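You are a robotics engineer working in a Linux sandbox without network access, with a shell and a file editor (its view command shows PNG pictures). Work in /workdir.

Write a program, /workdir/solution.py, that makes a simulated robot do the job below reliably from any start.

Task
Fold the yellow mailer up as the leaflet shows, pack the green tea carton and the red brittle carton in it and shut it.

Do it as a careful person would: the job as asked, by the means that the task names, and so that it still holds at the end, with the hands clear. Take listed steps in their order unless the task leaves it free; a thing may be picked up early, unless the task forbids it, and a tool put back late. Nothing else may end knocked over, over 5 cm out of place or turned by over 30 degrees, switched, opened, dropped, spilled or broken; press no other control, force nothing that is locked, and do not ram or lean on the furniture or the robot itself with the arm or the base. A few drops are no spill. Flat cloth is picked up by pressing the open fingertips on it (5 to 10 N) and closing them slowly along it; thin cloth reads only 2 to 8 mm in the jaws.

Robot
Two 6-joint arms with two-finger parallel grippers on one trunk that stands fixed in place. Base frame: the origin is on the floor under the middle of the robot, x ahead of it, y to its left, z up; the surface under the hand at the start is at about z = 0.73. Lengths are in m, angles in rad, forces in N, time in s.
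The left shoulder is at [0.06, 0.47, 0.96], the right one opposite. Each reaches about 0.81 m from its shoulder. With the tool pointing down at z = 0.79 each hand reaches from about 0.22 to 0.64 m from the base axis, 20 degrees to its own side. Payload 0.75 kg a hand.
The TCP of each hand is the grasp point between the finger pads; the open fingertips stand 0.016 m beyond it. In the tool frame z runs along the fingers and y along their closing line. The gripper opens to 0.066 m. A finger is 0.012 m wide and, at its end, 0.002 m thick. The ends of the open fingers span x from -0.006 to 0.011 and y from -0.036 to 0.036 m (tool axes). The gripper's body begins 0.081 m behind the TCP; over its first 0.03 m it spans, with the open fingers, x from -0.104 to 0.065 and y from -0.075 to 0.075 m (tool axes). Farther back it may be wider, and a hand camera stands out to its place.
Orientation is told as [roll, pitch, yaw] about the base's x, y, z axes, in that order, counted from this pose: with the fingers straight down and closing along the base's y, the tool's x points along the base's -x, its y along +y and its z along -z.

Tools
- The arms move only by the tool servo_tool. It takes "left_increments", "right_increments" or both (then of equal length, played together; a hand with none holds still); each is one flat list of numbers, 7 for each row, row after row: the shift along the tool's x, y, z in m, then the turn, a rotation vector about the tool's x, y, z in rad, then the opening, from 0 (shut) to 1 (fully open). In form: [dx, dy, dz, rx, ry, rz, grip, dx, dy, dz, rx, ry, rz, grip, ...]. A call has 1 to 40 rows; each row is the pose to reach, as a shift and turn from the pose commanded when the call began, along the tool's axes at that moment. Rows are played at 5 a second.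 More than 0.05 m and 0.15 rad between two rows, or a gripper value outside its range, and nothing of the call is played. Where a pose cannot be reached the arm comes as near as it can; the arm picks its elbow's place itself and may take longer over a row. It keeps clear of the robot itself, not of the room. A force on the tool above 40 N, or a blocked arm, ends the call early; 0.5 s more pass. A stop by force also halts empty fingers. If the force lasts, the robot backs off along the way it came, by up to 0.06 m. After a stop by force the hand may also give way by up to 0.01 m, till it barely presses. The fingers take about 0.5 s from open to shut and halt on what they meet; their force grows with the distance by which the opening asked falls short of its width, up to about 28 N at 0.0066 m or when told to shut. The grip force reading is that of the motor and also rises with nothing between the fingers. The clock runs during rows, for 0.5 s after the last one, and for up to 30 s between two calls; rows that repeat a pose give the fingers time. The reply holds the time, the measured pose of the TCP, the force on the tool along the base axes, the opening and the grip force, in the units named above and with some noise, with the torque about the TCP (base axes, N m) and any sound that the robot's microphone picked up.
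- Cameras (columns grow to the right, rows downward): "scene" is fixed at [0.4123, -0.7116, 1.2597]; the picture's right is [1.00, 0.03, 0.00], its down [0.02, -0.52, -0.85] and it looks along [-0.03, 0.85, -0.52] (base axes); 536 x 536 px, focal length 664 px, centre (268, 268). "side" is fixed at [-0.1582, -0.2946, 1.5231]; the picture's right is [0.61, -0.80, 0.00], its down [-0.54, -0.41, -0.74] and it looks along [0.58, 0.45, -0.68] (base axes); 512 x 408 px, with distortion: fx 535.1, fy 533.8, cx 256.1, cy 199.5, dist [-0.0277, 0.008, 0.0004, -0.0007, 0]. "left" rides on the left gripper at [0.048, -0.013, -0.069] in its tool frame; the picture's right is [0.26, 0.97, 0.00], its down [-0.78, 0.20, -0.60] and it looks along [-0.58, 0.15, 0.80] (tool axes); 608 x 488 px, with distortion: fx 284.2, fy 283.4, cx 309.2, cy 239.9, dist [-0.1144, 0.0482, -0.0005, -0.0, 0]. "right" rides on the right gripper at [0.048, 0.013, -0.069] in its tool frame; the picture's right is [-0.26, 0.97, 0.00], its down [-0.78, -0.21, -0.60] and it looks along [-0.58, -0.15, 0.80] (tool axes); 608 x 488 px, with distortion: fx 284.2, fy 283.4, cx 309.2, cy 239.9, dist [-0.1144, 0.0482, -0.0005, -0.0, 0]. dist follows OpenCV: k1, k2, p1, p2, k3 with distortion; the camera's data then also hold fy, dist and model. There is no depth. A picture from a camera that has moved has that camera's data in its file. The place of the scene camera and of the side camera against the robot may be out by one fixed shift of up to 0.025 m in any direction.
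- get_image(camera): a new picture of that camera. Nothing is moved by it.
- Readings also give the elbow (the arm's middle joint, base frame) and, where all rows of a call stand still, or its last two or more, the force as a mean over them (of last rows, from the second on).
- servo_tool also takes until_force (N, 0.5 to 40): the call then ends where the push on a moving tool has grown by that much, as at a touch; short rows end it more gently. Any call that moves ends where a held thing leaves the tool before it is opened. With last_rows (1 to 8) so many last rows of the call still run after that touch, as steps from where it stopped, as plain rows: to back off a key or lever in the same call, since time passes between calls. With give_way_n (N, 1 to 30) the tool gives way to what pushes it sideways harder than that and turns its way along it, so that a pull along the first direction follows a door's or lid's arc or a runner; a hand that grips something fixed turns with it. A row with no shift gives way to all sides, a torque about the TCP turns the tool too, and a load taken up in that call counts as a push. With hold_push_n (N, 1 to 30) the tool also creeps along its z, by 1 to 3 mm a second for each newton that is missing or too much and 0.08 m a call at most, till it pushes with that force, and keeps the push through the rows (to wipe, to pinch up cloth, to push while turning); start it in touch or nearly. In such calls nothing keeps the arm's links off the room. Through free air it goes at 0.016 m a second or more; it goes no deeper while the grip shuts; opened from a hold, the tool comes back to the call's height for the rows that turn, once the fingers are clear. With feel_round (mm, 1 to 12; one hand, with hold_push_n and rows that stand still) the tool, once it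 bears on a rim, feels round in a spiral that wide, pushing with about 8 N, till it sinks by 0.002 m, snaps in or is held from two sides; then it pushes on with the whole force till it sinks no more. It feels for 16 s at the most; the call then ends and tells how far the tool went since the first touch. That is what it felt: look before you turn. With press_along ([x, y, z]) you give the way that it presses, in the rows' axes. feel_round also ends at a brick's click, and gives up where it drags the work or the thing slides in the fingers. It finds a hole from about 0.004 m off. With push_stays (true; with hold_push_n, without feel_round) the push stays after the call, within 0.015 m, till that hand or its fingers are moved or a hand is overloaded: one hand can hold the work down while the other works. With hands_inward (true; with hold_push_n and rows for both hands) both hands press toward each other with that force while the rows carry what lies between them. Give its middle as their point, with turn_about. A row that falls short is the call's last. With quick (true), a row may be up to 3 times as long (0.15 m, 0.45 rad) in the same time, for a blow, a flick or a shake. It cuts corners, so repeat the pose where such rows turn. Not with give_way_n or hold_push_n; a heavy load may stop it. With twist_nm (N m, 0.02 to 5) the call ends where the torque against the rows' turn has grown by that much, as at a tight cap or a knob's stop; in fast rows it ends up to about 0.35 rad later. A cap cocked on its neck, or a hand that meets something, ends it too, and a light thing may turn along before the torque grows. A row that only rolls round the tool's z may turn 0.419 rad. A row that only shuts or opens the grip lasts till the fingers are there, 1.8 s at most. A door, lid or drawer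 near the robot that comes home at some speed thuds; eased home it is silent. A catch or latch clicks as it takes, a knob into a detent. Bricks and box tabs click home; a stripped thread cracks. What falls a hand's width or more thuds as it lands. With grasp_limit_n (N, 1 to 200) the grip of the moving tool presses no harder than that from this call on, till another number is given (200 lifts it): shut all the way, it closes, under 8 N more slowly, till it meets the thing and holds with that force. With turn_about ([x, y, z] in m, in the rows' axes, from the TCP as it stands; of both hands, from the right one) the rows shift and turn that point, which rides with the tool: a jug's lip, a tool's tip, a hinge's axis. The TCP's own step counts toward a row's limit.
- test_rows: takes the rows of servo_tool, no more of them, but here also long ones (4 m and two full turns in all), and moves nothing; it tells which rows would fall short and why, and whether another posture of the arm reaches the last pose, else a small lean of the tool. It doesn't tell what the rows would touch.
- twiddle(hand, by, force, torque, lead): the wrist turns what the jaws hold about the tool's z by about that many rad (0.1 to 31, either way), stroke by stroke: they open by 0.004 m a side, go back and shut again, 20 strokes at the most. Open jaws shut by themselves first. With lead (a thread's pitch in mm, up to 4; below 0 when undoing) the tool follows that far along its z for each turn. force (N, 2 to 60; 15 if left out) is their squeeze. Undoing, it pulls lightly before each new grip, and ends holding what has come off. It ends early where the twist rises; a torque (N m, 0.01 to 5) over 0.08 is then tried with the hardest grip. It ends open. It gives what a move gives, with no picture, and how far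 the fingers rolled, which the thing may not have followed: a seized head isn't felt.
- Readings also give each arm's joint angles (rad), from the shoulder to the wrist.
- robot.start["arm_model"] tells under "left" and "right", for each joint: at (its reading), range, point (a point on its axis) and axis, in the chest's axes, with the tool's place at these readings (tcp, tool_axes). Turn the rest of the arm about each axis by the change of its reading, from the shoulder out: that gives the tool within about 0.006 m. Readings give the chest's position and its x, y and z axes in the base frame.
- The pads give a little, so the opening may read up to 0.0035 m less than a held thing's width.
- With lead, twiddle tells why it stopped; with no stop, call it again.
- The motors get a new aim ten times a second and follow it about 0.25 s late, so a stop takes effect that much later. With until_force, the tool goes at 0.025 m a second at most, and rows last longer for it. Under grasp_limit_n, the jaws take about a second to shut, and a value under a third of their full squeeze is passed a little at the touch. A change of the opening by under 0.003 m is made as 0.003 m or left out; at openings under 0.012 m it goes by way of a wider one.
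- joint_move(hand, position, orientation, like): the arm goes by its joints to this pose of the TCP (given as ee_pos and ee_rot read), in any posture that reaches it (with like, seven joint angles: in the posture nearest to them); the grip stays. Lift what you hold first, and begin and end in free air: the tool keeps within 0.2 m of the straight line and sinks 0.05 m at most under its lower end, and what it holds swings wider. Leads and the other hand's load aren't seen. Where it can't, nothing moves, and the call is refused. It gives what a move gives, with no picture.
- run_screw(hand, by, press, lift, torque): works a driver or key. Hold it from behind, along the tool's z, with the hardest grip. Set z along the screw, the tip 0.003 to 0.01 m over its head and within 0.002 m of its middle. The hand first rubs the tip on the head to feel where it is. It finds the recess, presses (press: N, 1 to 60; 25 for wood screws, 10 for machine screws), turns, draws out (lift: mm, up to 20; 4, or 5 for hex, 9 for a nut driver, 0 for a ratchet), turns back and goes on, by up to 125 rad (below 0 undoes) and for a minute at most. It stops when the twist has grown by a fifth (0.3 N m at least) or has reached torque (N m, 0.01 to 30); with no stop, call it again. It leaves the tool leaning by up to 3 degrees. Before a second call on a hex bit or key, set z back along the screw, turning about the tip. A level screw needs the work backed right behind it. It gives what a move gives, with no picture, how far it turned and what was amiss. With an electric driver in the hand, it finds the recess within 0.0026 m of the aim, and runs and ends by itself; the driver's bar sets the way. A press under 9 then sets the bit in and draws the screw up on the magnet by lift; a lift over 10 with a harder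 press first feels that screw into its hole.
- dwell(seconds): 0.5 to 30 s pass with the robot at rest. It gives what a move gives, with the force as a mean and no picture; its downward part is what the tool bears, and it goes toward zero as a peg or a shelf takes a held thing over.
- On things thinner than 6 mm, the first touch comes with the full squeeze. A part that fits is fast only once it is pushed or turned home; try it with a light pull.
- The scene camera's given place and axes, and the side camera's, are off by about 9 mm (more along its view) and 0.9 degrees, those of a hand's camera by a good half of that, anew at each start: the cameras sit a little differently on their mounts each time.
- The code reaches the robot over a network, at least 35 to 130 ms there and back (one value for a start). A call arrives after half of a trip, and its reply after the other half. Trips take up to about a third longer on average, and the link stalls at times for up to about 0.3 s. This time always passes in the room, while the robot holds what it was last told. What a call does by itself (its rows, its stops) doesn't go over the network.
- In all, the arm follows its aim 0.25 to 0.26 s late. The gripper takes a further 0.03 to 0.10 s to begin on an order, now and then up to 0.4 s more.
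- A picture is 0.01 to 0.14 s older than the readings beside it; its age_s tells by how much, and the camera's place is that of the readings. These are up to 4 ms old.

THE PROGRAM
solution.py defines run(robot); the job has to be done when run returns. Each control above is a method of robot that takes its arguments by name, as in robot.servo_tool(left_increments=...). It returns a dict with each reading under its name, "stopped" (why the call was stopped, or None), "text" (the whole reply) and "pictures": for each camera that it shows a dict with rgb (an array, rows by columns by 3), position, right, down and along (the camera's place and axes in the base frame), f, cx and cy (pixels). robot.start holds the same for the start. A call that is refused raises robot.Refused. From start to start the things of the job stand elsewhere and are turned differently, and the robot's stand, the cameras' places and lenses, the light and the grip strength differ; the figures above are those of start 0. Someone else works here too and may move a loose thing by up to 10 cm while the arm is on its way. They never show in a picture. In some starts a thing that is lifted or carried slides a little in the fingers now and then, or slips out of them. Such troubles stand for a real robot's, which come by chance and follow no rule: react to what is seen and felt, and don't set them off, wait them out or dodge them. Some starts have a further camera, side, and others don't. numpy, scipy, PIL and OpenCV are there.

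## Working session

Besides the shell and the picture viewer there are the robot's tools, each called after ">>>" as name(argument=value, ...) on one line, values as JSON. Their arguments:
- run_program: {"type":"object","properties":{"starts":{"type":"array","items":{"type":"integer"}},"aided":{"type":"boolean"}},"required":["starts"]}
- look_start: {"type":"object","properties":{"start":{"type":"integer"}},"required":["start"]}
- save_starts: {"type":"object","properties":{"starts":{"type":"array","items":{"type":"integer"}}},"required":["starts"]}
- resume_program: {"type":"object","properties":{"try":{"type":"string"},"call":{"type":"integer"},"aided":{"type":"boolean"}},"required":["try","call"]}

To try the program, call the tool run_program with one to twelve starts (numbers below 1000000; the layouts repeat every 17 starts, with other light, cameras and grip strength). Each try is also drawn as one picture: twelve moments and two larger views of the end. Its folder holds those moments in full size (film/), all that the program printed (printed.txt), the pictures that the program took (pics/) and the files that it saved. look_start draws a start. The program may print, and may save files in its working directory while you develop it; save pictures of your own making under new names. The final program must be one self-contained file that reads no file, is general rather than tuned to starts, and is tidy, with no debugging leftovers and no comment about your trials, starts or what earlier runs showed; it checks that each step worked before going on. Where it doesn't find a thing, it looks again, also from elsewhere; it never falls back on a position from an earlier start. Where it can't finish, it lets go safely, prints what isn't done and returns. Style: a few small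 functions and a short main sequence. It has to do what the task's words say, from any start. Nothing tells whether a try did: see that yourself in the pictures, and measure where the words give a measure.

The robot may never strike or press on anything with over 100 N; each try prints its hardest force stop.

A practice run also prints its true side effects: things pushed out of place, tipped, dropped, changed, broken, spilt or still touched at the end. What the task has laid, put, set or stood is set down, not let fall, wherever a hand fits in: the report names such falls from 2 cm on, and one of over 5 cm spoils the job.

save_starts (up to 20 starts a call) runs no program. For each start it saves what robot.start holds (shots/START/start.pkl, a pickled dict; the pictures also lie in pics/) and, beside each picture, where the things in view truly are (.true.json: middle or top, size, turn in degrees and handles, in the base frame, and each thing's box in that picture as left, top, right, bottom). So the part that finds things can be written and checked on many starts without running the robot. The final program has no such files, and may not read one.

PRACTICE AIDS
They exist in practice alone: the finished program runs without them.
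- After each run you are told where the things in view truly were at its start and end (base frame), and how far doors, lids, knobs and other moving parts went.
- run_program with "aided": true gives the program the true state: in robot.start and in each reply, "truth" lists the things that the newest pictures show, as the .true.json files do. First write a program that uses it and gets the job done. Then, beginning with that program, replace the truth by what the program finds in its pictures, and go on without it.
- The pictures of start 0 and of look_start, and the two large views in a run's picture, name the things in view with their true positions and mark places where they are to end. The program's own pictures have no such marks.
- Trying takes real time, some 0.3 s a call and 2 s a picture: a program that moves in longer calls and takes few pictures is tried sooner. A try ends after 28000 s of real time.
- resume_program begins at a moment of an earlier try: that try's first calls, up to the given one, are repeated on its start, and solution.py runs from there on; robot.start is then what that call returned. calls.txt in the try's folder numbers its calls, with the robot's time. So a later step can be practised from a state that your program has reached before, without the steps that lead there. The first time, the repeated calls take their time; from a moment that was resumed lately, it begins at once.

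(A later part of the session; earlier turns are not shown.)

```bash
cd /workdir && cat p/a_geom.py p/b_arm.py
```

```text
"""Folds the yellow mailer, packs the two cartons in it and shuts it.

The mailer's frame has its origin under the middle of the floor panel, x toward the lid and y to
the left. Places on the mailer are given in mm and degrees for its left half and mirrored for the right.
"""
import re
from collections import namedtuple
from contextlib import suppress
from copy import copy
from functools import partial
from itertools import product

import cv2
import numpy as np
from scipy.optimize import least_squares
from scipy.spatial.transform import Rotation

TABLE = 0.73
BOARD = 2.6
OPENING = 0.066
SIDES = {'left': 1, 'right': -1}
OTHER = {'left': 'right', 'right': 'left'}


class Trouble(Exception):
    """A step did not work out."""


def check(condition, complaint):
    if not condition:
        raise Trouble(complaint)


# ---------------------------------------------------------------- geometry

def exp(vector):
    return cv2.Rodrigues(np.asarray(vector, float))[0]


def log(matrix):
    return Rotation.from_matrix(matrix).as_rotvec()


def pose(place=(0, 0, 0), turn=np.eye(3)):
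    result = np.eye(4)
    result[:3, :3], result[:3, 3] = turn, place
    return result


def inv(frame):
    return pose(-frame[:3, :3].T @ frame[:3, 3], frame[:3, :3].T)


def apply(frame, points):
    return np.asarray(points) @ frame[:3, :3].T + frame[:3, 3]


def gap(a, b):
    """Shift and turn that lead from pose b to pose a."""
    return np.r_[a[:3, 3] - b[:3, 3], log(a[:3, :3] @ b[:3, :3].T)]


def moved(frame, change):
    return pose(frame[:3, 3] + change[:3], exp(change[3:]) @ frame[:3, :3])


def unit(vectors):
    return vectors / (np.linalg.norm(vectors, axis=-1, keepdims=True) + 1e-12)


def about(axis, degrees, point=(0, 0, 0)):
    """The turn about an axis through a point (mm)."""
    turn, point = exp(np.radians(degrees) * np.asarray(axis)), np.asarray(point) / 1000
    return pose(point - turn @ point, turn)


def on_table(x, y, degrees):
    return pose([x, y, TABLE], exp([0, 0, np.radians(degrees)]))


def heading(frame):
    return np.degrees(np.arctan2(frame[1, 0], frame[0, 0]))


# ---------------------------------------------------------------- the mailer

Panel = namedtuple('Panel', 'parent hinge axis outline')


def both_halves(half):
    return half + [(x, -y) for x, y in reversed(half)]


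def make_panels():
    panels = {
        'floor': Panel(None, None, None, both_halves([(-56.5, 93.2), (56.5, 93.2)])),
        'front wall': Panel('floor', (-56.5, 0), (0, 1, 0), both_halves(
            [(-110.5, 0.1), (-112, 5.3), (-115.8, 9.1), (-121, 10.5), (-121, 90), (-56.5, 90)])),
        'back wall': Panel('floor', (56.5, 0), (0, -1, 0), both_halves([(56.5, 90), (121.5, 90)])),
        'lid': Panel('back wall', (121.5, 0), (0, -1, 0), both_halves([(121.5, 82), (231.4, 82)])),
        'tuck flap': Panel('lid', (231.4, 0), (0, -1, 0), both_halves(
            [(231.4, 77.5), (269, 77.5), (279.5, 74.7), (287.2, 67), (290, 56.5)]))}
    ear = [(60, 90), (60, 138), (63, 142), (104, 142), (117, 117), (119, 90)]
    inner = [(-53.8, 165), (-51, 228.4), (-40, 228.4), (-38.5, 231), (-21, 231), (-19.5, 228.4)]
    inner += [(-x, y) for x, y in reversed(inner)]
    for side, sign in SIDES.items():
        for name, parent, outline in (
                ('front ear', 'front wall', [(-x, y) for x, y in reversed(ear)]),
                ('back ear', 'back wall', ear),
                ('outer wall', 'floor', [(-57.5, 93.2), (-57.5, 158.3), (57.5, 158.3), (57.5, 93.2)]),
                ('wall top', side + ' outer wall', [(-53.8, 158.3), (-53.8, 165), (53.8, 165), (53.8, 158.3)]),
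                ('inner wall', side + ' wall top', inner),
                ('lid wing', 'lid', [(124.6, 82), (127.5, 95), (134.6, 108), (147.8, 122), (170, 138),
                                     (205, 138), (224, 82)])):
            outline = [(x, sign * y) for x, y in outline][::sign]
            panels[f'{side} {name}'] = Panel(parent, (0, outline[0][1]), (sign, 0, 0), outline)
    return panels


PANELS = make_panels()
CREASES = list(PANELS)[1:]


def panel_frames(place, angles):
    """For each panel, the frame that takes points of the flat blank to where they are now."""
    frames = {'floor': place}
    for name in CREASES:
        parent, hinge, axis, _ = PANELS[name]
        frames[name] = frames[parent] @ about(axis, angles.get(name, 0), (*hinge, BOARD / 2))
    return frames


# ---------------------------------------------------------------- the arms

JOINTS = [0, 1, 3, 4, 5, 6]
STIFFNESS = np.array([100, 265, 227, 40, 80, 20.])
PLAY = np.array([.004, .012, .009, .0055, .003, .007])
SAG = np.array([0, .04, .031, .112, .062, 0])
POINTING_DOWN = np.diag([-1., 1., -1.])

Key = namedtuple('Key', 'pose grip push step')


def camera_pose(picture):
    axes = np.array([picture['right'], picture['down'], picture['along']]).T
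    return pose(picture['position'], Rotation.from_matrix(axes).as_matrix())


class Arm:
    """One arm's kinematics, its calibration and what it was last told."""

    def __init__(self, start, side):
        model, chest = start['arm_model'][side], np.array(start['chest position'])
        self.side = side
        self.home = np.array(model['at'])[JOINTS]
        self.limits = np.array(model['range'])[JOINTS].T + [[0.02], [-0.02]]
        self.points = np.array(model['point'])[JOINTS] + chest
        self.axes = unit(np.array(model['axis'])[JOINTS])
        self.tool = pose(model['tcp'] + chest, Rotation.from_matrix(np.array(model['tool_axes']).T).as_matrix())
        self.offsets = np.zeros(6)
        self.grip = min(1., start[side + '_width'] / OPENING)
        self.read(start)
        self.restart()
        self.mount = self.stated_mount = inv(self.reading) @ camera_pose(start['pictures'][side])

    def read(self, reply):
        turn = Rotation.from_euler('xyz', reply[self.side + '_ee_rot']).as_matrix() @ POINTING_DOWN
        self.reading = pose(reply[self.side + '_ee_pos'], turn)
        self.joints = self.solve(self.reading, np.array(reply[self.side + '_joint angles'])[JOINTS], 0.1)[0]
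        self.width = reply[self.side + '_width']

    def restart(self):
        """At the start and after a stop the measured pose is the commanded one, and the robot itself allows for the sag."""
        self.command, self.goal, self.allowance = self.reading, self.joints + self.offsets, self.strain(self.joints, np.zeros(3))
        self.lead, self.push = np.zeros(6), np.zeros(3)

    def chain(self, joints):
        """The tool's pose and the Jacobian."""
        frame, points, axes = np.eye(4), [], []
        for point, axis, angle in zip(self.points, self.axes, joints - self.home):
            points.append(apply(frame, point))
            axes.append(frame[:3, :3] @ axis)
            turn = exp(axis * angle)
            frame = frame @ pose(point - turn @ point, turn)
        frame = frame @ self.tool
        return frame, np.r_[np.cross(axes, frame[:3, 3] - points).T, np.transpose(axes)]

    def forward(self, joints):
        return self.chain(joints)[0]

    def solve(self, target, joints, slack=0.):
        """The joints for a pose, near the given ones, and whether they reach it."""
        for _ in range(50):
            frame, jacobian = self.chain(joints)
            miss = gap(target, frame)
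            if np.abs(miss).max() < 1e-5:
                return joints, True
            change = np.linalg.solve(jacobian.T @ jacobian + 1e-5 * np.eye(6), jacobian.T @ miss)
            joints = joints + change * min(1, 0.3 / np.abs(change).max())
            joints = np.clip(joints, self.limits[0] - slack, self.limits[1] + slack)
        return joints, False

    def posture(self, target):
        """Joints for a pose with the wrist bent down, whatever the present ones are."""
        for swing, roll in product((0, SIDES[self.side] * 1.2), (0, 2, -2)):
            joints, reached = self.solve(target, np.array([0.9, 0.5, 1.2, swing, 1.2, roll]))
            if reached and abs(joints[3]) < 2.2 and joints[4] > -0.3:
                return joints
        raise Trouble(f'the {self.side} hand cannot reach {target[:3, 3].round(3)}')

    def reaches(self, target):
        with suppress(Trouble):
            return np.abs(self.posture(target) - self.limits).min() > 0.08
        return False

    def where(self):
        return self.forward(self.joints + self.offsets)

    def route(self, keys):
        """Rows (joints, grip, push) through the keys: straight, or by the joints for a key with no step."""
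        rows, joints, grip, push = [], self.goal, self.grip, self.push
        for key in keys:
            begin = self.forward(joints)
            if key.step is None:
                way = [joints, self.posture(key.pose)]
            else:
                way, change = [joints], gap(key.pose, begin)
                sizes = np.linalg.norm([change[:3] / key.step, change[3:] / 0.12, (key.push - push) / 8], axis=1)
                count = max(1, int(np.ceil(sizes.max())))
                for part in np.outer(np.arange(1, count + 1) / count, change):
                    reached, found = self.solve(moved(begin, part), way[-1])
                    check(found, f'the {self.side} hand cannot reach {key.pose[:3, 3].round(3)}')
                    way.append(reached)
            way = [row for a, b in zip(way, way[1:]) for row in self.between(a, b)]
            for part, row in zip(np.arange(1, len(way) + 1) / len(way), way):
                rows.append((row, grip + part * (key.grip - grip), push + part * (key.push - push)))
            joints, grip, push = rows[-1]
        return rows

    def between(self, a, b):
        """Evenly spaced joints from a to b, close enough for the rows' limits."""
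        for count in range(max(1, int(np.abs(b - a).max() / 0.2)), 200):
            way = np.linspace(a, b, count + 1)
            poses = [self.forward(joints) for joints in way]
            steps = np.array([gap(p, q) for p, q in zip(poses, poses[1:])])
            if np.linalg.norm(steps[:, :3], axis=1).max() < 0.038 and np.linalg.norm(steps[:, 3:], axis=1).max() < 0.125:
                break
        return list(way[1:])

    def rejoin(self, rows):
        """The rows, with a way to the first one from where the arm has stopped."""
        return [(joints, *rows[0][1:]) for joints in self.between(self.goal, rows[0][0])] + rows[1:]

    def strain(self, joints, push):
        """How far the joints give way under the arm's weight and a push."""
        frame, jacobian = self.chain(joints)
        levers = jacobian[2] + np.cross(0.09 * frame[:3, 2], jacobian[3:].T)[:, 2]
        return SAG * levers + push @ jacobian[:3] / STIFFNESS

    def aim(self):
        """The pose to command for the goal, led on for the joints' friction and strain."""
        return self.forward(self.goal - self.offsets + self.lead + self.strain(self.goal, self.push) - self.allowance)

    def increments(self, rows):
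        """The rows as servo_tool takes them."""
        numbers, origin = [], inv(self.command)
        for joints, self.grip, self.push in rows:
            self.lead = np.clip(self.lead + 3 * (joints - self.goal), -PLAY, PLAY)
            self.goal = joints
            change = gap(self.aim(), self.command)
            excess = np.linalg.norm([change[:3] / 0.048, change[3:] / 0.145], axis=1).max()
            self.command = moved(self.command, change / max(1, excess))
            step = origin @ self.command
            numbers += [*step[:3, 3], *log(step[:3, :3]), np.clip(self.grip, 0, 1)]
        return [float(number) for number in numbers]


def key(side, frame, tip, toward, lean, spin=0, grip=0., finger=0, push=(0, 0, 0), step=12):
    """A pose of the hand with a fingertip at a place (mm) in a frame; mirrored for the right side.

    The fingers point down, leaning toward an azimuth. With spin 0 or 180 the jaws lie in the plane of
    the lean, and finger is 1 for the lower tip, -1 for the upper one and 0 for the middle between them.
    """
    mirror = np.diag([1, SIDES[side], 1])
    turn = (about((0, 0, 1), toward - 90) @ about((1, 0, 0), lean))[:3, :3] @ POINTING_DOWN @ exp([0, 0, np.radians(spin)])
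    point = np.array([0.003, -finger * np.cos(np.radians(spin)) * (grip * OPENING / 2 + 0.0005), 0.016])
    local = pose(mirror @ (np.array(tip) / 1000 - turn @ point), mirror @ turn @ mirror)
    return Key(frame @ local, grip, frame[:3, :3] @ mirror @ push, step and step / 1000)
```

```bash
cd /workdir && cat p/c_see.py p/d_cell.py
```

```text
# ---------------------------------------------------------------- seeing the mailer

NAMES = list(PANELS)
Edges = namedtuple('Edges', 'panel points outward joins')
Fit = namedtuple('Fit', 'score share place angles cameras information')


def lineage(name):
    return lineage(PANELS[name].parent) + [name] if name else []


def sides_of(outline):
    """Start, end and outward normal of each side of an outline."""
    starts = np.array(outline, float)
    ends = np.roll(starts, -1, axis=0)
    turning = np.sign(np.sum(starts[:, 0] * ends[:, 1] - starts[:, 1] * ends[:, 0]))
    return starts, ends, unit(ends - starts)[:, ::-1] * (turning, -turning)


def make_edges(spacing=4):
    """Points along the panels' outlines and the floor's slots, with the panel that each is joined to."""
    slots = [[(a * 18, b * 84.3), (a * 41.3, b * 84.3), (a * 41.3, b * 89.2), (a * 18, b * 89.2)]
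             for a in (1, -1) for b in (1, -1)]
    loops = [(index, panel.outline, 1) for index, panel in enumerate(PANELS.values())] + [(0, slot, -1) for slot in slots]
    found = []
    for index, outline, sign in loops:
        for start, end, normal in zip(*sides_of(outline)):
            count = int(np.linalg.norm(end - start) / spacing)
            for point in start + np.outer((np.arange(count) + 0.5) / max(count, 1), end - start):
                beyond = [other for other, panel in enumerate(PANELS.values())
                          if cv2.pointPolygonTest(np.float32(panel.outline), tuple(point + 0.7 * normal), False) > 0]
                joins = -2 if sign < 0 else beyond[0] if beyond else -1
                found.append((index, np.r_[point, BOARD / 2] / 1000, np.r_[sign * normal, 0], joins))
    return Edges(*map(np.array, zip(*found)))


EDGES = make_edges()
HULLS = [sides_of(cv2.convexHull(np.float32(panel.outline))[:, 0] / 1000) for panel in PANELS.values()]
HANGS_ON = np.array([[crease in lineage(name) for crease in CREASES] for name in NAMES])


def first_hit(frames, eye, points):
    """Along the ray to each point: how far behind the point the first panel lies, and which it is."""
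    parts = np.full((len(NAMES), len(points)), np.inf)
    for name, frame in frames.items():
        index = NAMES.index(name)
        starts, _, normals = HULLS[index]
        origin, rays = apply(inv(frame), eye), (points - eye) @ frame[:3, :3]
        part = (BOARD / 2000 - origin[2]) / (rays[:, 2] + 1e-12)
        spots = origin[:2] + part[:, None] * rays[:, :2]
        inside = (spots @ normals.T < np.sum(starts * normals, axis=1)).all(axis=1) & (part > 0)
        parts[index, inside] = part[inside]
    behind = (parts.min(axis=0) - 1) * np.linalg.norm(points - eye, axis=1)
    return behind, np.where(np.isfinite(behind), parts.argmin(axis=0), -3)


def disc(radius):
    return cv2.getStructuringElement(cv2.MORPH_ELLIPSE, (2 * radius + 1, 2 * radius + 1))


class View:
    """A picture, what its pixels show, the pose of its camera and the doubt in that pose."""

    def __init__(self, picture, frame, doubt):
        self.frame, self.doubt = frame, np.repeat(doubt, 3)
        self.focal = np.array([picture['f'], picture.get('fy', picture['f'])])
        self.centre, self.distortion = np.array([picture['cx'], picture['cy']]), picture.get('dist', [0] * 5)
        rgb = np.float32(picture['rgb'])
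        smooth = cv2.GaussianBlur(rgb, (0, 0), 1.2)
        self.red, self.green, self.blue = np.moveaxis(smooth / (smooth.sum(axis=2, keepdims=True) + 12), 2, 0)
        self.yellow = (self.green - self.blue > 0.17) & (self.red > self.green - 0.06)
        grey = np.uint8((np.abs(self.red - self.blue) < 0.11) & (np.abs(self.red - self.green - 0.02) < 0.08))
        self.hidden = cv2.dilate(cv2.morphologyEx(grey, cv2.MORPH_OPEN, disc(5)), disc(4)) > 0
        self.votes = np.float32(2 * self.yellow - 1) * ~self.hidden
        yellowness = cv2.GaussianBlur(rgb[..., 1] - rgb[..., 2], (0, 0), 0.8)
        weight = cv2.dilate(np.uint8(self.yellow), disc(2)) * ~self.hidden / (cv2.dilate(yellowness, disc(3)).clip(0) + 15)
        self.slopes = np.dstack([cv2.Sobel(yellowness, -1, *way) / 4 * weight for way in ((1, 0), (0, 1))])

    def project(self, points, frame=None):
        """Pixels of points in the base frame; far outside the picture for those not ahead of the camera."""
        local = apply(inv(self.frame if frame is None else frame), points)
        flat = local[..., :2] / np.maximum(local[..., 2:], 1e-4)
        square = np.sum(flat ** 2, axis=-1, keepdims=True).clip(0, 4)
        k1, k2, p1, p2, _ = self.distortion
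        flat = flat * (1 + k1 * square + k2 * square ** 2 + 2 * flat.clip(-2, 2) @ [[p2], [p1]]) + square * [p2, p1]
        return (flat * self.focal + self.centre).clip(-9000, 9000)

    def sample(self, image, pixels, outside=0):
        pixels = np.float32(pixels)
        return cv2.remap(np.float32(image) if image.dtype == bool else image, pixels.reshape(-1, *pixels.shape[-2:]),
                         None, cv2.INTER_LINEAR, borderValue=outside).reshape(*pixels.shape[:-1], *image.shape[2:])

    def cover(self, frames, camera):
        """The yellow area that the panels cover in the picture, less the other area (square cm)."""
        mask = np.zeros(self.votes.shape, np.uint8)
        for name, frame in frames.items():
            rim = EDGES.points[(EDGES.panel == NAMES.index(name)) & (EDGES.joins != -2)]
            cv2.fillPoly(mask, [np.int32(self.project(apply(frame, rim), camera).round())], 1)
        return self.votes[mask > 0].sum() * (100 * np.linalg.norm(frames['floor'][:3, 3] - camera[:3, 3]) / self.focal[0]) ** 2

    def outline(self, frames, camera):
        """The mailer's edges that the camera should show: panel, place, outward direction and more."""
        eye = camera[:3, 3]
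        edges = Edges(*(column[np.isin(EDGES.panel, [NAMES.index(name) for name in frames])] for column in EDGES))
        every = np.array([frames.get(name, np.zeros((4, 4))) for name in NAMES])
        stack = every[edges.panel]
        points = np.einsum('nij,nj->ni', stack[:, :3, :3], edges.points) + stack[:, :3, 3]
        outward, faces = np.einsum('nij,nj->ni', stack[:, :3, :3], edges.outward), stack[:, :3, 2]
        rays, along = unit(points - eye), np.cross(faces, outward)
        across, facing = unit(np.cross(along, rays)), np.sum(faces * rays, axis=1)
        across *= np.sign(np.sum(across * outward, axis=1))[:, None]
        behind, met = first_hit(frames, eye, points + 0.0035 * across)
        crease = edges.joins >= 0
        shown = (first_hit(frames, eye, points - 0.0015 * outward)[0] > -0.002) & (np.abs(facing) > 0.1)
        shown &= (edges.joins == -2) | (behind > 0.003)
        shown &= ~crease | (facing * np.sum(every[edges.joins, :3, 2] * rays, axis=1) < 0)
        points = points + BOARD / 2000 * np.where(crease[:, None], across, -np.sign(facing)[:, None] * faces)
        either = (met >= 0) & (edges.joins != -2) & (crease | (np.sum(outward * rays, axis=1) > -0.2))
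        shown &= self.sample(self.hidden, self.project(points, camera), 1) < 0.1
        return [column[shown] for column in (edges.panel, points, across, along, either)]

    def match(self, frames, camera, reach):
        """Seeks each edge within reach (m) in the picture.

        Gives the panels, the points, how the pixel miss changes as a point moves, the miss, the pixels
        per metre, each edge's weight and how clearly it was found.
        """
        panels, points, across, along, either = self.outline(frames, camera)
        if not len(points):
            return panels, points, points, *np.zeros((4, 0))
        pixels = self.project(points, camera)
        change = np.stack([self.project(points + step, camera) - pixels for step in np.eye(3) * 1e-4], axis=2) / 1e-4
        tangent = np.einsum('nij,nj->ni', change, along)
        normal = unit(tangent)[:, ::-1] * (1, -1)
        scale = np.einsum('ni,nij,nj->n', normal, change, across)
        normal, scale = normal * np.sign(scale)[:, None], np.abs(scale)
        window = np.clip(reach * scale, 1.5, 45)[:, None]
        steps = np.arange(-1.3 * window.max() - 1, 1.3 * window.max() + 1, 0.6)
        slopes = self.sample(self.slopes, pixels[:, None] + steps[:, None] * normal[:, None])
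        drop = -np.sum(slopes * normal[:, None], axis=2)
        drop = np.where(either[:, None], np.abs(drop), drop.clip(0)) * (drop / (np.linalg.norm(slopes, axis=2) + 1e-6)) ** 6
        peaks = (drop >= np.roll(drop, 1, axis=1)) & (drop >= np.roll(drop, -1, axis=1))
        clear = peaks * np.clip((drop - 0.03) / np.where(either, 0.08, 0.2)[:, None], 0, 1) * np.exp(-(steps / window) ** 2)
        best, rows = (clear * (1 + drop)).argmax(axis=1).clip(1, len(steps) - 2), np.arange(len(points))
        before, peak, after = (drop[rows, best + side] for side in (-1, 0, 1))
        miss = steps[best] + 0.3 * np.clip((before - after) / np.minimum(before - 2 * peak + after, -1e-6), -1, 1)
        weight = np.minimum(1, np.linalg.norm(tangent, axis=1) * 0.004 / 6)
        return panels, points, np.einsum('ni,nij->nj', normal, change), miss, scale, weight, clear[rows, best]


def rate(views, cameras, frames, reach):
    """How well the pictures bear out the mailer's edges, and the share of them that is found."""
    matches = [view.match(frames, camera, reach) for view, camera in zip(views, cameras)]
    found, sought = sum(match[5] @ match[6] for match in matches), sum(match[5].sum() for match in matches)
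    return found - 0.3 * sought, found / (sought + 5)


def fit(views, place, angles, doubt, reaches, unknown=()):
    """Fits the mailer's place, its creases and the cameras' poses to the edges in the views.

    The doubt is that of the place (6 numbers) and of the creases; panels on unknown creases are left out.
    """
    spread = np.concatenate([doubt] + [view.doubt for view in views])
    state, first = np.zeros(len(spread)), len(doubt)

    def model():
        bent = {name: angles[name] + np.degrees(change) for name, change in zip(CREASES, state[6:])}
        frames = panel_frames(moved(place, state[:6]), bent)
        cameras = [moved(view.frame, change) for view, change in zip(views, state[first:].reshape(-1, 6))]
        return bent, frames, {name: frames[name] for name in NAMES if not set(lineage(name)) & set(unknown)}, cameras
    for reach in reaches:
        _, frames, known, cameras = model()
        hinges = np.array([apply(frames[name], np.r_[PANELS[name].hinge, BOARD / 2] / 1000) for name in CREASES])
        axes = np.array([frames[name][:3, :3] @ PANELS[name].axis for name in CREASES])
        blocks = []
        for index, (view, camera) in enumerate(zip(views, cameras)):
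            panels, points, sense, miss, scale, weight, clear = view.match(known, camera, reach)
            rows = np.zeros((len(points), len(state)))
            rows[:, :6] = np.c_[sense, np.cross(points - frames['floor'][:3, 3], sense)]
            rows[:, 6:first] = np.einsum('ni,nci->nc', sense, np.cross(axes, points[:, None] - hinges)) * HANGS_ON[panels]
            rows[:, first + 6 * index:][:, :6] = -np.c_[sense, np.cross(points - camera[:3, 3], sense)]
            noise = np.hypot(0.4, scale * reach / 4)
            blocks.append((rows / noise[:, None], miss / noise, weight * np.sqrt(clear) / 3))
        rows, misses, weights = (np.concatenate(column) for column in zip(*blocks))
        change = np.zeros(len(state))
        for _ in range(6):
            weighted = rows.T * weights / (1 + (misses - rows @ change) ** 2)
            information = weighted @ rows + np.diag(spread ** -2.)
            change = np.linalg.solve(information, weighted @ misses - state / spread ** 2)
        state += change
    bent, frames, known, cameras = model()
    score, share = rate(views, cameras, known, 0.002)
    return Fit(score - np.sum((state / spread) ** 2) / 2, share, frames['floor'], bent, cameras, information)


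def seek(views, angles):
    """The place on the table at which the mailer, folded as it is, covers the most yellow."""
    lattice = np.mgrid[-117:290:18, -225:226:18].reshape(2, -1).T
    points = []
    for name, frame in panel_frames(np.eye(4), angles).items():
        starts, _, normals = HULLS[NAMES.index(name)]
        inside = (lattice / 1000 @ normals.T < np.sum(starts * normals, axis=1)).all(axis=1)
        points += list(apply(frame, np.pad(lattice[inside] / 1000, ((0, 0), (0, 1)))))
    best = (0, 0.36, 0.14, 0)
    for shifts, turns in ((np.linspace(-0.18, 0.18, 19), np.arange(-90, 91, 10)), (np.linspace(-0.02, 0.02, 9), np.arange(-10, 11, 2))):
        spots = np.array([(best[1] + x, best[2] + y, 0) for x in shifts for y in shifts])
        found = []
        for degrees in best[3] + turns:
            spread = spots[:, None] + apply(on_table(0, 0, degrees), points)
            cover = sum(view.sample(view.votes, view.project(spread)).mean(axis=1) for view in views)
            found.append((cover.max(), *spots[cover.argmax(), :2], degrees))
        best = max(found)
    check(best[0] > 0.1, 'the mailer is not in sight')
    return on_table(*best[1:])


# ---------------------------------------------------------------- seeing the table and the cartons

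GRID_STEP = 0.003
GRID = np.mgrid[0.1:0.85:GRID_STEP, -0.35:0.75:GRID_STEP].transpose(1, 2, 0)
Carton = namedtuple('Carton', 'name side size lean')
RED = Carton('red brittle carton', 'right', np.array([0.110, 0.042, 0.017]), 14)
GREEN = Carton('green tea carton', 'left', np.array([0.105, 0.044, 0.019]), 0)


def from_above(view, mask, height=0.):
    """A mask of the picture, laid out over the grid at a height above the table."""
    return view.sample(mask, view.project(np.dstack([GRID, np.full(GRID.shape[:2], TABLE + height)]))) > 0.5


def carton_mask(view, carton):
    if carton.name == RED.name:
        mask = view.red - 2 * view.green + view.blue > 0.24
    else:
        mask = (view.green - view.red > 0.075) & (view.green > view.blue)
    return cv2.morphologyEx(np.uint8(mask), cv2.MORPH_OPEN, disc(1))


def carton_corners(carton, place):
    return apply(place, np.mgrid[-0.5:1, -0.5:1, 0:2].reshape(3, -1).T * carton.size)


def fit_carton(view, carton, mask, place):
    """Fits the carton's silhouette to the patch of its colour. Gives the mean miss (m) and the place."""
    corners = view.project(carton_corners(carton, place))
    near = cv2.fillConvexPoly(np.zeros_like(mask), cv2.convexHull(np.int32(corners)), 1)
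    count, labels = cv2.connectedComponents(mask)
    pixels = np.argwhere(np.isin(labels, np.unique(labels[(near & mask) > 0])))[:, ::-1]
    if len(pixels) < 40:
        return np.inf, place
    ways = np.array([(np.cos(turn), np.sin(turn)) for turn in np.linspace(0, 2 * np.pi, 48, endpoint=False)])
    outermost = pixels[(pixels @ ways.T).argmax(axis=0)]
    cut_off = view.sample(view.hidden, outermost + 3 * ways, 1) > 0.5
    scale = view.focal[0] / np.linalg.norm(place[:3, 3] - view.frame[:3, 3])

    def misses(change):
        model = view.project(carton_corners(carton, moved(place, np.r_[change[:2], 0, 0, 0, change[2]])))
        miss = (np.sum(outermost * ways, axis=1) + 0.5 - (model @ ways.T).max(axis=0)) / scale
        return np.where(cut_off, miss.clip(0), miss)
    change = least_squares(misses, np.zeros(3), x_scale=(1, 1, 20), loss='soft_l1', f_scale=0.001).x
    miss = np.abs(misses(change)).mean() + 0.006 * cut_off.mean() + 0.7 / scale
    return miss, moved(place, np.r_[change[:2], 0, 0, 0, change[2]])


def find_carton(views, carton, height=0.):
    """The carton's place (the middle of its underside) if it lies flat at this height, else None."""
    found = [(0.008, None)]
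    for view in views:
        mask = carton_mask(view, carton)
        plan = cv2.morphologyEx(np.uint8(from_above(view, mask > 0, height + carton.size[2] / 2)), cv2.MORPH_CLOSE, disc(3))
        for contour in cv2.findContours(plan, cv2.RETR_EXTERNAL, cv2.CHAIN_APPROX_SIMPLE)[0]:
            middle, (width, length), degrees = cv2.minAreaRect(contour[..., ::-1].copy())
            if 0.06 < max(width, length) * GRID_STEP < 0.17 and 0.025 < min(width, length) * GRID_STEP < 0.1:
                start = on_table(*GRID[0, 0] + np.array(middle) * GRID_STEP, degrees + 90 * (length > width))
                if SIDES[carton.side] * (start[1, 3] - 0.12) > -0.15:
                    found.append(fit_carton(view, carton, mask, pose((0, 0, height)) @ start))
    return min(found, key=lambda candidate: candidate[0])[1]


# ---------------------------------------------------------------- the cell

class Cell:
    """The robot and what is known of the mailer."""

    def __init__(self, robot):
        self.robot, self.reply = robot, robot.start
        self.arms = {side: Arm(robot.start, side) for side in SIDES}
        self.place, self.angles = None, dict.fromkeys(CREASES, 0.)
        self.clicks, self.attempt = 0, 0
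        self.fixed = {name: camera_pose(picture) for name, picture in robot.start['pictures'].items() if name not in SIDES}

    def view(self, camera, doubt=(0.002, 0.005)):
        picture = self.robot.get_image(camera=camera)['pictures'][camera]
        frame = self.fixed[camera] if camera in self.fixed else self.arms[camera].where() @ self.arms[camera].mount
        return View(picture, frame, doubt)

    def frames(self, **changes):
        return panel_frames(self.place, {**self.angles, **changes})

    def play(self, rows, options):
        """Plays rows for one hand or both. Gives why they were stopped, if they were."""
        earlier = {side: copy(arm) for side, arm in self.arms.items()}
        numbers = {side + '_increments': self.arms[side].increments(rows[side]) for side in rows}
        try:
            self.reply = self.robot.servo_tool(**numbers, **options)
        except self.robot.Refused as refusal:
            self.arms = earlier
            raise Trouble(refusal) from refusal
        self.clicks += self.reply['text'].count('click')
        stop = self.reply['stopped'] or ('out of reach' in self.reply['text'] and 'a pose is out of reach')
        for arm in self.arms.values():
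            arm.read(self.reply)
            if stop:
                arm.restart()
        return stop

    def anchor(self, side):
        """Tells an arm in free air its pose outright, so that later increments count from a known one."""
        arm = self.arms[side]
        earlier, arm.allowance = (arm.allowance, arm.command), np.zeros(6)
        arm.command = arm.aim()
        turn = Rotation.from_matrix(arm.command[:3, :3] @ POINTING_DOWN).as_euler('xyz')
        try:
            self.reply = self.robot.joint_move(hand=side, position=arm.command[:3, 3].tolist(), orientation=turn.tolist(),
                                               like=list(self.reply[side + '_joint angles']))
        except self.robot.Refused:
            arm.allowance, arm.command = earlier
            return
        arm.read(self.reply); note('anchored', side, I(gap(arm.where(), arm.forward(arm.goal)) * 1000))
        if self.reply['stopped']:
            arm.restart()

    def move(self, carrying=False, options=None, **keys):
        """Takes one hand or both through their keys. Card that slides out of the jaws is no reason to stop."""
        for side, way in keys.items():
            if self.arms[side].allowance.any() and way[0].step is None:
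                self.anchor(side)
        routes = {side: arm.route(keys.get(side, ())) for side, arm in self.arms.items()}
        ends = {side: routes[side][-1:] or [(arm.goal, arm.grip, arm.push)] for side, arm in self.arms.items()}
        while any(routes.values()):
            count = min(40, max(map(len, routes.values())))
            stop = self.play({side: (route + route[-1:] * count)[:count] for side, route in routes.items() if route}, options or {})
            if stop:
                check('left the tool' in stop and not carrying, stop)
                count = int(re.search(r'row (\d+)', self.reply['text']).group(1))
            routes = {side: route[count:] for side, route in routes.items()}
            if stop:
                routes = {side: self.arms[side].rejoin(route or ends[side]) for side, route in routes.items()}


# ---------------------------------------------------------------- calibration

FLAT = dict.fromkeys(CREASES, 0.)
RIGID = np.full(6 + len(CREASES), 1e-6)
NARROWING = (0.02, 0.014, 0.01, 0.006, 0.004, 0.0025, 0.0015, 0.0015)
CALIBRATION_POSES = (((0.02, 0.14, 0.19), -80, 25, 180), ((0, 0.13, 0.09), -90, 35, 115), ((0.04, 0.14, 0.08), -85, 45, -130),
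                     ((-0.01, 0.15, 0.11), -140, 20, -155), ((0.06, 0.14, 0.07), -100, 62, -100), ((0.02, 0.15, 0.11), -75, 18, 140))
Sighting = namedtuple('Sighting', 'side joints camera weights')


def place_camera(view, place, search):
    """The pose of a view's camera in the frame of the flat blank, and the weights of its errors."""
    starts = [place] + ([seek([view], FLAT)] if search else [])
    best = max((fit([view], start, FLAT, RIGID, NARROWING) for start in starts), key=lambda found: found.score)
    check(best.score > 15 and best.share > 0.5, 'the flat mailer is not seen clearly')
    spread = np.linalg.inv(best.information[-6:, -6:]) + np.diag(np.repeat([0.0004, 0.002], 3) ** 2)
    return inv(best.place) @ best.cameras[0], np.linalg.cholesky(np.linalg.inv(spread)).T


def adjust_arms(cell, sightings, place):
    """Finds the joint offsets, the camera mounts and the blank's place that explain the sightings."""
    spread = np.r_[np.tile([.015, .015, .015, .05, .04, .05, .004, .004, .009, .008, .008, .008], 2), .03, .03, .05]

    def misses(scaled):
        values = scaled * spread
        for arm, own in zip(cell.arms.values(), values[:24].reshape(2, 12)):
            arm.offsets, arm.mount = own[:6], arm.stated_mount @ pose(own[6:9], exp(own[9:]))
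        cell.place = moved(place, np.r_[values[24:26], 0, 0, 0, values[26]])
        return np.concatenate([scaled] + [
            weights @ gap(cell.arms[side].forward(joints + cell.arms[side].offsets) @ cell.arms[side].mount, cell.place @ camera)
            for side, joints, camera, weights in sightings])
    before = {side: arm.offsets for side, arm in cell.arms.items()}
    left_over = misses(least_squares(misses, np.zeros(len(spread)), loss='soft_l1', f_scale=2).x)[len(spread):]
    for side, arm in cell.arms.items():
        arm.goal = arm.goal + arm.offsets - before[side]
    return np.sqrt(np.mean(left_over.reshape(-1, 6) ** 2, axis=1))


def calibrate(cell):
    """Looks at the flat blank from several poses to learn where the hands and the cameras truly are."""
    place = cell.place = seek([cell.view(camera) for camera in (*cell.fixed, *SIDES)], FLAT)
    middle = pose([np.clip(place[0, 3], 0.32, 0.36), np.clip(place[1, 3], 0.08, 0.13), TABLE])
    sightings = []
    for number, (tip, *posture) in enumerate(CALIBRATION_POSES):
        cell.move(**{side: [key(side, middle, np.array(tip) * 1000, *posture, grip=1, step=None)] for side in SIDES})
        for side, arm in cell.arms.items():
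            view = cell.view(side, (0.012, 0.05) if number < 2 else (0.005, 0.02))
            with suppress(Trouble):
                sightings.append(Sighting(side, arm.joints, *place_camera(view, cell.place, number < 2)))
        misfit = adjust_arms(cell, sightings, place); note('misfit', misfit.round(1))
    for side in SIDES:
        agreeing = sum(sighting.side == side and miss < 3 for sighting, miss in zip(sightings, misfit))
        check(agreeing >= 5, f'the views from the {side} hand do not agree')
    for name in list(cell.fixed):
        try:
            cell.fixed[name] = cell.place @ place_camera(cell.view(name, (0.015, 0.015)), cell.place, True)[0]
        except Trouble:
            del cell.fixed[name]; note('dropped', name)


# ---------------------------------------------------------------- keeping track of the mailer

def support(views, found, angles):
    """How well edges and outlines in the views agree with the mailer at these angles."""
    frames = panel_frames(found.place, angles)
    return rate(views, found.cameras, frames, 0.004)[0] + sum(view.cover(frames, camera) for view, camera in zip(views, found.cameras)) / 2


def recognise(views, place, angles, loose):
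    """Fits the mailer to the views; the loose creases may have any angle."""
    doubt = np.r_[0.02, 0.02, 0.0005, 0.003, 0.003, 0.1, np.radians([1 + min(5, abs(angles[name]) / 3) for name in CREASES])]
    found = fit(views, place, angles, doubt, NARROWING, loose)
    if found.share < 0.6:
        other = fit(views, seek(views, angles), angles, doubt, NARROWING, loose)
        found = max(found, other, key=lambda one: one.score)
    if not loose:
        return found
    bent = dict(found.angles)
    for crease in loose:
        def merit(degrees):
            return support(views, found, {**bent, crease: degrees}) - abs(degrees - angles[crease]) / 20
        bent[crease] = max(range(-20, 91, 5), key=merit)
        doubt[6 + CREASES.index(crease)] = 0.1
    return fit(views, found.place, bent, doubt, NARROWING[3:])


def survey(cell, side, *loose):
    """Looks where the mailer is, as this side's hand sees it above all, and how its creases are bent."""
    views = [cell.view(side, (0.001, 0.004)), cell.view(OTHER[side], (0.0025, 0.006))]
    views += [cell.view(name, (0.003, 0.001)) for name in cell.fixed]
    found = recognise(views, cell.place, cell.angles, loose); logged(cell, views, loose, found)
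    check(found.score > 15, 'the mailer is not seen clearly')
    cell.place, cell.angles = on_table(*found.place[:2, 3], heading(found.place)), found.angles


def lies_at(cell, target, slack):
    """Whether no corner of the mailer's floor is more than about the slack (m) from its place at the target."""
    miss = np.abs(gap(cell.place, target))
    return miss[:2].max() < slack and miss[5] < 6 * slack
```

```bash
cd /workdir && cat p/e_moves.py p/g_pack.py p/m_main.py p/x21.py
```

```text
# ---------------------------------------------------------------- moving the hands and the mailer

UP = np.array([0., 0., 1.])
GENTLE, FIRM = {'grasp_limit_n': 7}, {'grasp_limit_n': 200}


def swung(panel, point, angles):
    """Where a point of the flat blank (mm) lies in the mailer's frame at these crease angles."""
    return apply(panel_frames(np.eye(4), angles)[panel], np.array(point) / 1000) * 1000


def backed(held, distance):
    """A key, drawn back along the fingers (mm)."""
    return held._replace(pose=held.pose @ pose((0, 0, -distance / 1000)))


def shifted(cell, side, shift, step=30):
    """A key that shifts a hand (mm, along the base axes) and eases its push."""
    arm = cell.arms[side]
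    return Key(pose(np.array(shift) / 1000) @ arm.forward(arm.goal), arm.grip, np.zeros(3), step / 1000)


def away(cell, side, distance=100):
    """Keys that ease a hand's push and draw it straight back along its fingers."""
    here = shifted(cell, side, (0, 0, 0))
    return [here, backed(here, distance)]


def beside(cell, side, spin=180, y=180):
    return key(side, cell.place, (0, y, 130), -90, 40, spin, step=None)


def aloft(cell, side):
    """A key high beside the mailer, from which the hand's camera sees it."""
    return key(side, cell.place, (-10, 190, 170), -85, 32, 180, 1, step=None)


def press(cell, side, x, y, toward, lean, spin, grip=0., force=22):
    """Keys that hold the blank down with the fingertips."""
    def at(height, **more):
        return key(side, cell.place, (x, y + (height - BOARD) * np.tan(np.radians(lean)) / 2, height), toward, lean, spin, grip, **more)
    return [at(90, step=None), at(12, step=30), at(BOARD, step=5), at(BOARD, push=-UP * force)]


def drag(cell, target):
    """Slides the blank over the table under the fingertips of both hands."""
    here, spots, ways = cell.place, {}, {}

    def at(side, spot, place, height, push=(0, 0, 0), step=12):
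        tip = apply(place, np.array([spot[0], SIDES[side] * spot[1], height]) / 1000)
        return key(side, pose(tip), (0, 0, 0), -90, 25 if side == 'left' else 42, 180, push=push, step=step)

    def suits(side, spot):
        hand = at(side, spot, here, 0).pose
        return hand[0, 3] > max(0.275, here[0, 3] - 0.045) and cell.arms[side].reaches(hand)
    for side in SIDES:
        spots[side] = max(((0, 130), (85, 120), (-85, 120), (185, 115)), key=partial(suits, side))
    cell.move(**{side: [at(side, spot, here, 90, step=None)] for side, spot in spots.items()})
    for side, spot in spots.items():
        on = partial(at, side, spot)
        shift = gap(on(target, 0).pose, on(here, 0).pose)[:3] * (1, SIDES[side], 1)
        pull = 2.5 * shift / max(np.linalg.norm(shift), 0.01) - UP * 7
        way = [on(here, 14, step=38), on(here, BOARD, step=4), on(here, BOARD, -UP * 7)]
        way += [on(moved(here, part * gap(target, here)), BOARD, pull, 30) for part in np.linspace(0, 1, 13)[1:]]
        ways[side] = way + [way[-1], on(target, BOARD, -UP * 4), on(target, BOARD), on(target, 90, step=30)]
    note('drag', spots); cell.move(**ways)
    cell.place = target
    survey(cell, 'left')


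def bring(cell, target, slack=0.008):
    """Drags the blank until it lies at the target, aiming past it by as much as the last drag fell short."""
    lag, stride = np.repeat((0.004, 0.02), 3), np.repeat((0.06, 0.4), 3)
    for _ in range(6):
        if not lies_at(cell, target, slack):
            miss = gap(target, cell.place)
            aim = moved(cell.place, np.clip(miss + np.clip(2 * miss, -lag, lag), -stride, stride))
            drag(cell, aim)
            lag = np.minimum(0.8 * np.abs(gap(aim, cell.place)), stride / 4)
    check(lies_at(cell, target, slack), 'the mailer does not slide into place')


def pinch_front_wall(cell, side, height=0., grip=0., force=12., **more):
    return key(side, cell.place, (-56.5, 42, 42 + height), -90, 32, -90, grip, push=-UP * force, **more)


def pinched(cell, side, most=0.007):
    return 0.0008 < cell.arms[side].width < most


def hold_box(cell, side, target, slack):
    """Pinches the front wall, slides the mailer to the target if need be, and holds it down there."""
    way = [pinch_front_wall(cell, side, 60, 0.7, 0, step=None), pinch_front_wall(cell, side, 0, 0.7, 0, step=20)]
    cell.move(options=FIRM, **{side: way + [pinch_front_wall(cell, side, 0, grip, 0) for grip in (0.3, 0, 0, 0)]}); say(cell, 'pinch', side)
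    check(pinched(cell, side), 'the front wall is not in the fingers')
    if not lies_at(cell, target, slack):
        cell.place = target
    cell.move(**{side: [pinch_front_wall(cell, side, force=0), pinch_front_wall(cell, side)]})


def leave_front_wall(cell, side):
    return [pinch_front_wall(cell, side, 0, grip, 0) for grip in (0, 0.3, 0.6, 0.6)] + [pinch_front_wall(cell, side, 60, 0.6, 0, step=25)]


def slide_box(cell, target, slack):
    """Slides the folded box to the target between the fingertips of both hands."""
    def at(side, back=0., force=0., **more):
        return backed(key(side, cell.place, (-20, 95, 42), -90, 45, 180, push=(0, -force, 0), **more), back)
    for _ in range(3):
        if not lies_at(cell, target, slack):
            cell.move(**{side: [at(side, 95, step=None)] for side in SIDES})
            cell.move(**{side: [at(side, 15, step=25), at(side, step=5), at(side, force=6)] for side in SIDES}); say(cell, 'hug', 'left'); say(cell, 'hug', 'right')
            cell.place = target
            cell.move(**{side: [at(side, force=6)] * 3 + [at(side), at(side, 15, step=8), at(side, 95, step=25)] for side in SIDES})
            survey(cell, 'left')
    check(lies_at(cell, target, 2 * slack), 'the box does not slide into place')


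# ---------------------------------------------------------------- packing

HAND = np.array([(x, y, 16 - height) for x, half, height in ((28, 75, 97), (-28, 75, 97), (65, 25, 85), (-112, 22, 115), (-112, 22, 155))
                 for y in (half, -half)]) / 1000
PARKING = {'right': on_table(0.56, -0.135, 0), 'left': on_table(0.39, 0.5, 0)}
LOOKOUTS = {'right': ((0.42, -0.15), (0.3, -0.08), (0.52, -0.05)), 'left': ((0.4, 0.45), (0.3, 0.5), (0.5, 0.3))}
HALF_TURN = about((0, 0, 1), 180)
PACKING_PLACE, READY_PLACE = on_table(0.355, 0.06, 0), on_table(0.335, -0.115, 90)


def room_for(cell, hand):
    """How well the hand's body keeps clear of the robot's own front, the things around and the raised lid."""
    x, y, z = apply(hand.pose, HAND).T
    rooms = [x - 0.16, 0.64 - x, y + 0.25 + np.maximum(z - TABLE - 0.1, 0) * 2]
    if cell.angles['back wall'] > 60:
        x, y, _ = apply(inv(cell.place) @ hand.pose, HAND).T
        rooms.append(np.hypot(x - 0.06, np.maximum(np.abs(y) - 0.138, 0)))
    return np.min(rooms, axis=1).clip(max=0.05).sum()


def locate(cell, carton):
    """Where a carton lies on the table; the hand goes looking for it where no camera shows it."""
    side = carton.side
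    for spot in (None, *LOOKOUTS[side]):
        if spot:
            cell.move(**{side: [key(side, pose((*spot, TABLE)), (0, 0, 170), -10, 20, 180, 1, step=None)]})
        place = find_carton([cell.view(camera) for camera in (side, *cell.fixed)], carton)
        if place is not None:
            return place
    raise Trouble(f'the {carton.name} is not in sight')


def hold_on(carton, place, height=0., grip=0., **more):
    """A key with the fingers across the carton, leaning along it."""
    return key(carton.side, place, (0, 0, 7 + height), 0, carton.lean, -90, grip, **more)


def best_grasp(cell, carton, place, targets):
    """Chooses how the hand leans and is turned on the carton, and which way round to put it down.

    The hand stands square to the carton unless it needs a slant to reach it.
    """
    arm = cell.arms[carton.side]
    for tilts, leans in (((0,), (0, -15)), ((9, -9), (0, -15)), ((16, -16), (0, -15)), ((0, 16, -16), (22,))):
        found = []
        for end, tilt, lean, target in product((np.eye(4), HALF_TURN), tilts, leans, targets):
            held, turn = carton._replace(lean=carton.lean + lean), end @ about((1, 0, 0), tilt, (0, 0, 7))
            keys = [hold_on(held, place @ turn, 100, step=None), hold_on(held, place @ turn, -5, step=40),
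                    hold_on(held, target, 80, step=40), hold_on(held, target, step=40)]
            with suppress(Trouble):
                joints = np.array([row[0] for row in arm.route(keys)])
                leeway = min(0.1, np.abs(joints[:, None] - arm.limits).min())
                check(leeway > 0.02, 'a joint is at its limit')
                found.append((room_for(cell, keys[1]) + leeway / 5 - len(joints) * 1e-4 - abs(lean) * 1e-3, held, turn, target))
        if found:
            return max(found, key=lambda option: option[0])[1:]
    raise Trouble(f'the {carton.name} is out of reach')


def pick_up(cell, carton, targets):
    """Grasps a carton on the table. Gives it with the hand's lean, the frame of the grasp and the target that suits it."""
    side, place, opened = carton.side, locate(cell, carton), (carton.size[1] + 0.017) / OPENING
    held, turn, target = best_grasp(cell, carton, place, targets)
    cell.move(**{side: [hold_on(held, place @ turn, 100, 1, step=None), hold_on(held, place @ turn, 70, 1, step=25)]})
    seen = find_carton([cell.view(side)], carton)
    check(seen is not None and np.linalg.norm(gap(seen, place)[:2]) < 0.03, f'the {carton.name} is not under the hand')
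    place = (seen if seen[:3, 0] @ place[:3, 0] > 0 else seen @ HALF_TURN) @ turn
    cell.move(**{side: [hold_on(held, place, 25, opened, step=20), hold_on(held, place, 0, opened, step=6)]})
    check(gap(cell.arms[side].where(), hold_on(held, place).pose)[2] < 0.006, 'the fingers have landed on something')
    cell.move(options=GENTLE, **{side: [hold_on(held, place)] * 7}); say(cell, f'gripped {held.lean}', side); sayc(cell, carton, place)
    check(holds(cell, carton), f'the {carton.name} is not in the fingers')
    return held, place, target


def holds(cell, carton):
    arm = cell.arms[carton.side]
    return arm.grip < 0.3 and abs(arm.width - carton.size[1] + 0.001) < 0.005


def carry(cell, carton, place, target, over=()):
    """Carries the held carton to the target, low or by way of some places; sets it down and lets go."""
    side, opened = carton.side, (carton.size[1] + 0.007) / OPENING
    way = [hold_on(carton, place, 15, step=10)] + [hold_on(carton, pose(spot, target[:3, :3]), step=25) for spot in over]
    cell.move(True, **{side: way + [hold_on(carton, target, 15, step=20)]})
    check(holds(cell, carton), f'the {carton.name} has slipped out')
    cell.move(True, **{side: [hold_on(carton, target, 6, step=8), hold_on(carton, target, step=4, push=-UP * 2)]}); say(cell, 'set', side)
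    out = hold_on(carton, pose(over[-1], target[:3, :3]) if len(over) else target, 30 if len(over) else 100, opened, step=25)
    cell.move(options=FIRM, **{side: [hold_on(carton, target, 0, opened)] * 3 + [hold_on(carton, target, 20, opened, step=10), out]}); sayc(cell, carton, target)


def in_the_way(carton, place):
    x, y, _ = carton_corners(carton, place).T
    if carton.side == 'left':
        return x.min() < 0.25 or np.any(y < 0.44 + np.maximum(x - 0.46, 0))
    return x.min() < 0.495 or y.max() > -0.08


def park(cell, carton):
    """Puts a carton aside if it lies where the blank or the hands will pass."""
    if in_the_way(carton, locate(cell, carton)):
        spot = PARKING[carton.side]
        carry(cell, *pick_up(cell, carton, [spot, spot @ HALF_TURN]))
        check(not in_the_way(carton, locate(cell, carton)), f'the {carton.name} is still in the way')


def fetch_red(cell):
    """Lays the red carton ready beside the box. If the lid leaves the right hand no room, the box is slid aside first."""
    cell.move(right=[aloft(cell, 'right')])
    place = locate(cell, RED)
    if np.linalg.norm(gap(place, READY_PLACE)[:2]) < 0.02 and abs(place[0, 0]) < 0.2:
        return
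    clear = max(place[1, 3], READY_PLACE[1, 3] - 0.02) + 0.235
    if cell.place[1, 3] < clear:
        slide_box(cell, on_table(0.36, clear + 0.02, 0), 0.01)
    carry(cell, *pick_up(cell, RED, [READY_PLACE]))
    survey(cell, 'left')


def lengthwise(carton):
    """The ways round in which a carton's hand can put it in the box."""
    return [exp((0, 0, sign * np.pi / 2)) for sign in ((1, -1) if carton.side == 'left' else (1,))]


def in_box(cell, carton):
    """Whether the carton's hand, looking in from above, sees it inside the box."""
    side, arm = carton.side, cell.arms[carton.side]
    turn = max(lengthwise(carton), key=lambda one: np.sum(hold_on(carton, cell.place @ pose(turn=one)).pose * arm.where()))
    above, aside = (hold_on(carton, cell.place @ pose((-0.018, y, 0.115), turn), grip=1, step=25) for y in (0, SIDES[side] * 0.18))
    if np.linalg.norm(gap(arm.where(), above.pose)[:2]) > 0.05:
        cell.move(**{side: [aside._replace(step=None)]})
    cell.move(**{side: [above]})
    view = cell.view(side)
    cell.move(**{side: [aside]})
    cell.move(left=[beside(cell, 'left')])
    survey(cell, 'left')
    inside = np.all(np.abs((GRID - cell.place[:2, 3]) @ cell.place[:2, :2]) < (0.056, 0.086), axis=2)
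    area = np.sum(inside & from_above(view, carton_mask(view, carton) > 0, 0.03)) * GRID_STEP ** 2; noteb(cell, view, carton, area)
    return area > 0.12 * carton.size[0] * carton.size[1]


def pack(cell, carton, level):
    """Carries a carton low to the side of the box, keeping clear of the lid, and over the wall into it."""
    slide_box(cell, PACKING_PLACE, 0.015)
    if cell.attempt and in_box(cell, carton):
        return
    if carton is RED:
        fetch_red(cell)
        slide_box(cell, PACKING_PLACE, 0.015)
    held, place, target = pick_up(cell, carton, [cell.place @ pose((-0.007, 0, level), turn) for turn in lengthwise(carton)])
    (x, y, _), sign = (inv(cell.place) @ place)[:3, 3], SIDES[carton.side]
    lane = [(x, max(y, 0.29), 0.015), (-0.02, 0.29, 0.015)] if carton.side == 'left' else []
    over = [(-0.02, sign * 0.175, 0.015), (-0.02, sign * 0.175, 0.085), (-0.018, 0, 0.085)]
    carry(cell, held, place, target, apply(cell.place, lane + over))
    check(in_box(cell, carton), f'the {carton.name} is not in the box')


# ---------------------------------------------------------------- the job

def withdraw(cell):
    """Lets go of whatever the hands hold, a carton only once it is down, and takes them clear."""
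    for carton in (RED, GREEN):
        if holds(cell, carton):
            height = (cell.arms[carton.side].where()[2, 3] - TABLE) * 1000 - 23
            with suppress(Trouble):
                cell.move(True, {'until_force': 20}, **{carton.side: [shifted(cell, carton.side, (0, 0, -height), 8)]})
    for side, arm in cell.arms.items():
        here = shifted(cell, side, (0, 0, 0))
        here = here._replace(grip=max(here.grip, min(1, arm.width / OPENING + 0.2)))
        out = unit(0.4 * UP - here.pose[:3, 2]) * 0.07
        for keys in ([here] * 4, [here._replace(pose=pose(out) @ here.pose)], [here._replace(pose=pose(out + 0.05 * UP) @ here.pose)]):
            with suppress(Trouble):
                cell.move(options=FIRM, **{side: keys})
    for side in SIDES:
        with suppress(Trouble):
            cell.move(**{side: [key(side, on_table(0.36, 0.1, 0), (-10, 210, 190), -85, 32, 180, 1, step=None)]})


def look_anew(cell, loose):
    """Finds the mailer again after a mishap, first from afar and then from close by; these creases may have moved."""
    survey(cell, 'left', *loose)
    cell.move(**{side: [aloft(cell, side)] for side in SIDES})
    survey(cell, 'left', *loose)


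def persist(cell, step, loose):
    """Does a step, and tries again after a mishap."""
    cell.clicks = 0
    for cell.attempt in range(5):
        try:
            if cell.attempt and step is not calibrate:
                look_anew(cell, loose)
            return step(cell)
        except Trouble as trouble:
            print(f'Trouble: {trouble}.'); say(cell, 'TROUBLE')
            withdraw(cell)
    raise Trouble('gave up')


def side_creases(side):
    return [f'{side} {name}' for name in ('outer wall', 'wall top', 'inner wall', 'back ear', 'front ear')]


STEPS = (
    ('find the mailer', calibrate, ()),
    ('put the red carton aside', partial(park, carton=RED), ()),
    ('put the green carton aside', partial(park, carton=GREEN), ()),
    ('lift the lid', lift_lid, ('back wall', 'left lid wing')),
    ('raise the front wall', raise_front_wall, ('back wall', 'front wall', 'left lid wing')),
    ('raise the back wall', raise_back_wall, ('back wall', 'front wall')),
    ('fold the left side', partial(fold_side, side='left'), ('back wall', *side_creases('left'))),
    ('fold the right side', partial(fold_side, side='right'), side_creases('right')),
    ('fetch the red carton', fetch_red, ()),
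    ('pack the green carton', partial(pack, carton=GREEN, level=0.0026), ()),
    ('pack the red carton', partial(pack, carton=RED, level=0.0216), ()),
    ('fold the tuck flap', fold_tuck, ('lid', 'tuck flap')),
    ('shut the lid', shut, ('lid', 'tuck flap', *WINGS)))


def run(robot):
    cell = Cell(robot)
    for number, (_, step, loose) in enumerate(STEPS):
        try:
            persist(cell, step, loose)
        except Trouble:
            print('Not done:', '; '.join(name for name, _, _ in STEPS[number:]) + '.')
            return
    print('The mailer is folded, packed and shut.')
def H(): 'hits' in globals() and hits()
def go(cell, first=0, last=99):
    CELL[:] = [cell]
    for number, (name, step, loose) in list(enumerate(STEPS))[first:last]:
        print('##', number, name, flush=True)
        try: persist(cell, step, loose)
        except Trouble: print('NOT DONE', name); return
        H(); keep(cell, f's{number+1}')
        if 'save' in globals(): save(f's{number+1}')
    print('DONE'); cell.robot.dwell(seconds=5); peek(cell, 'scene')
def run(robot):
    quiet(); go(Cell(Spy(robot)))
```

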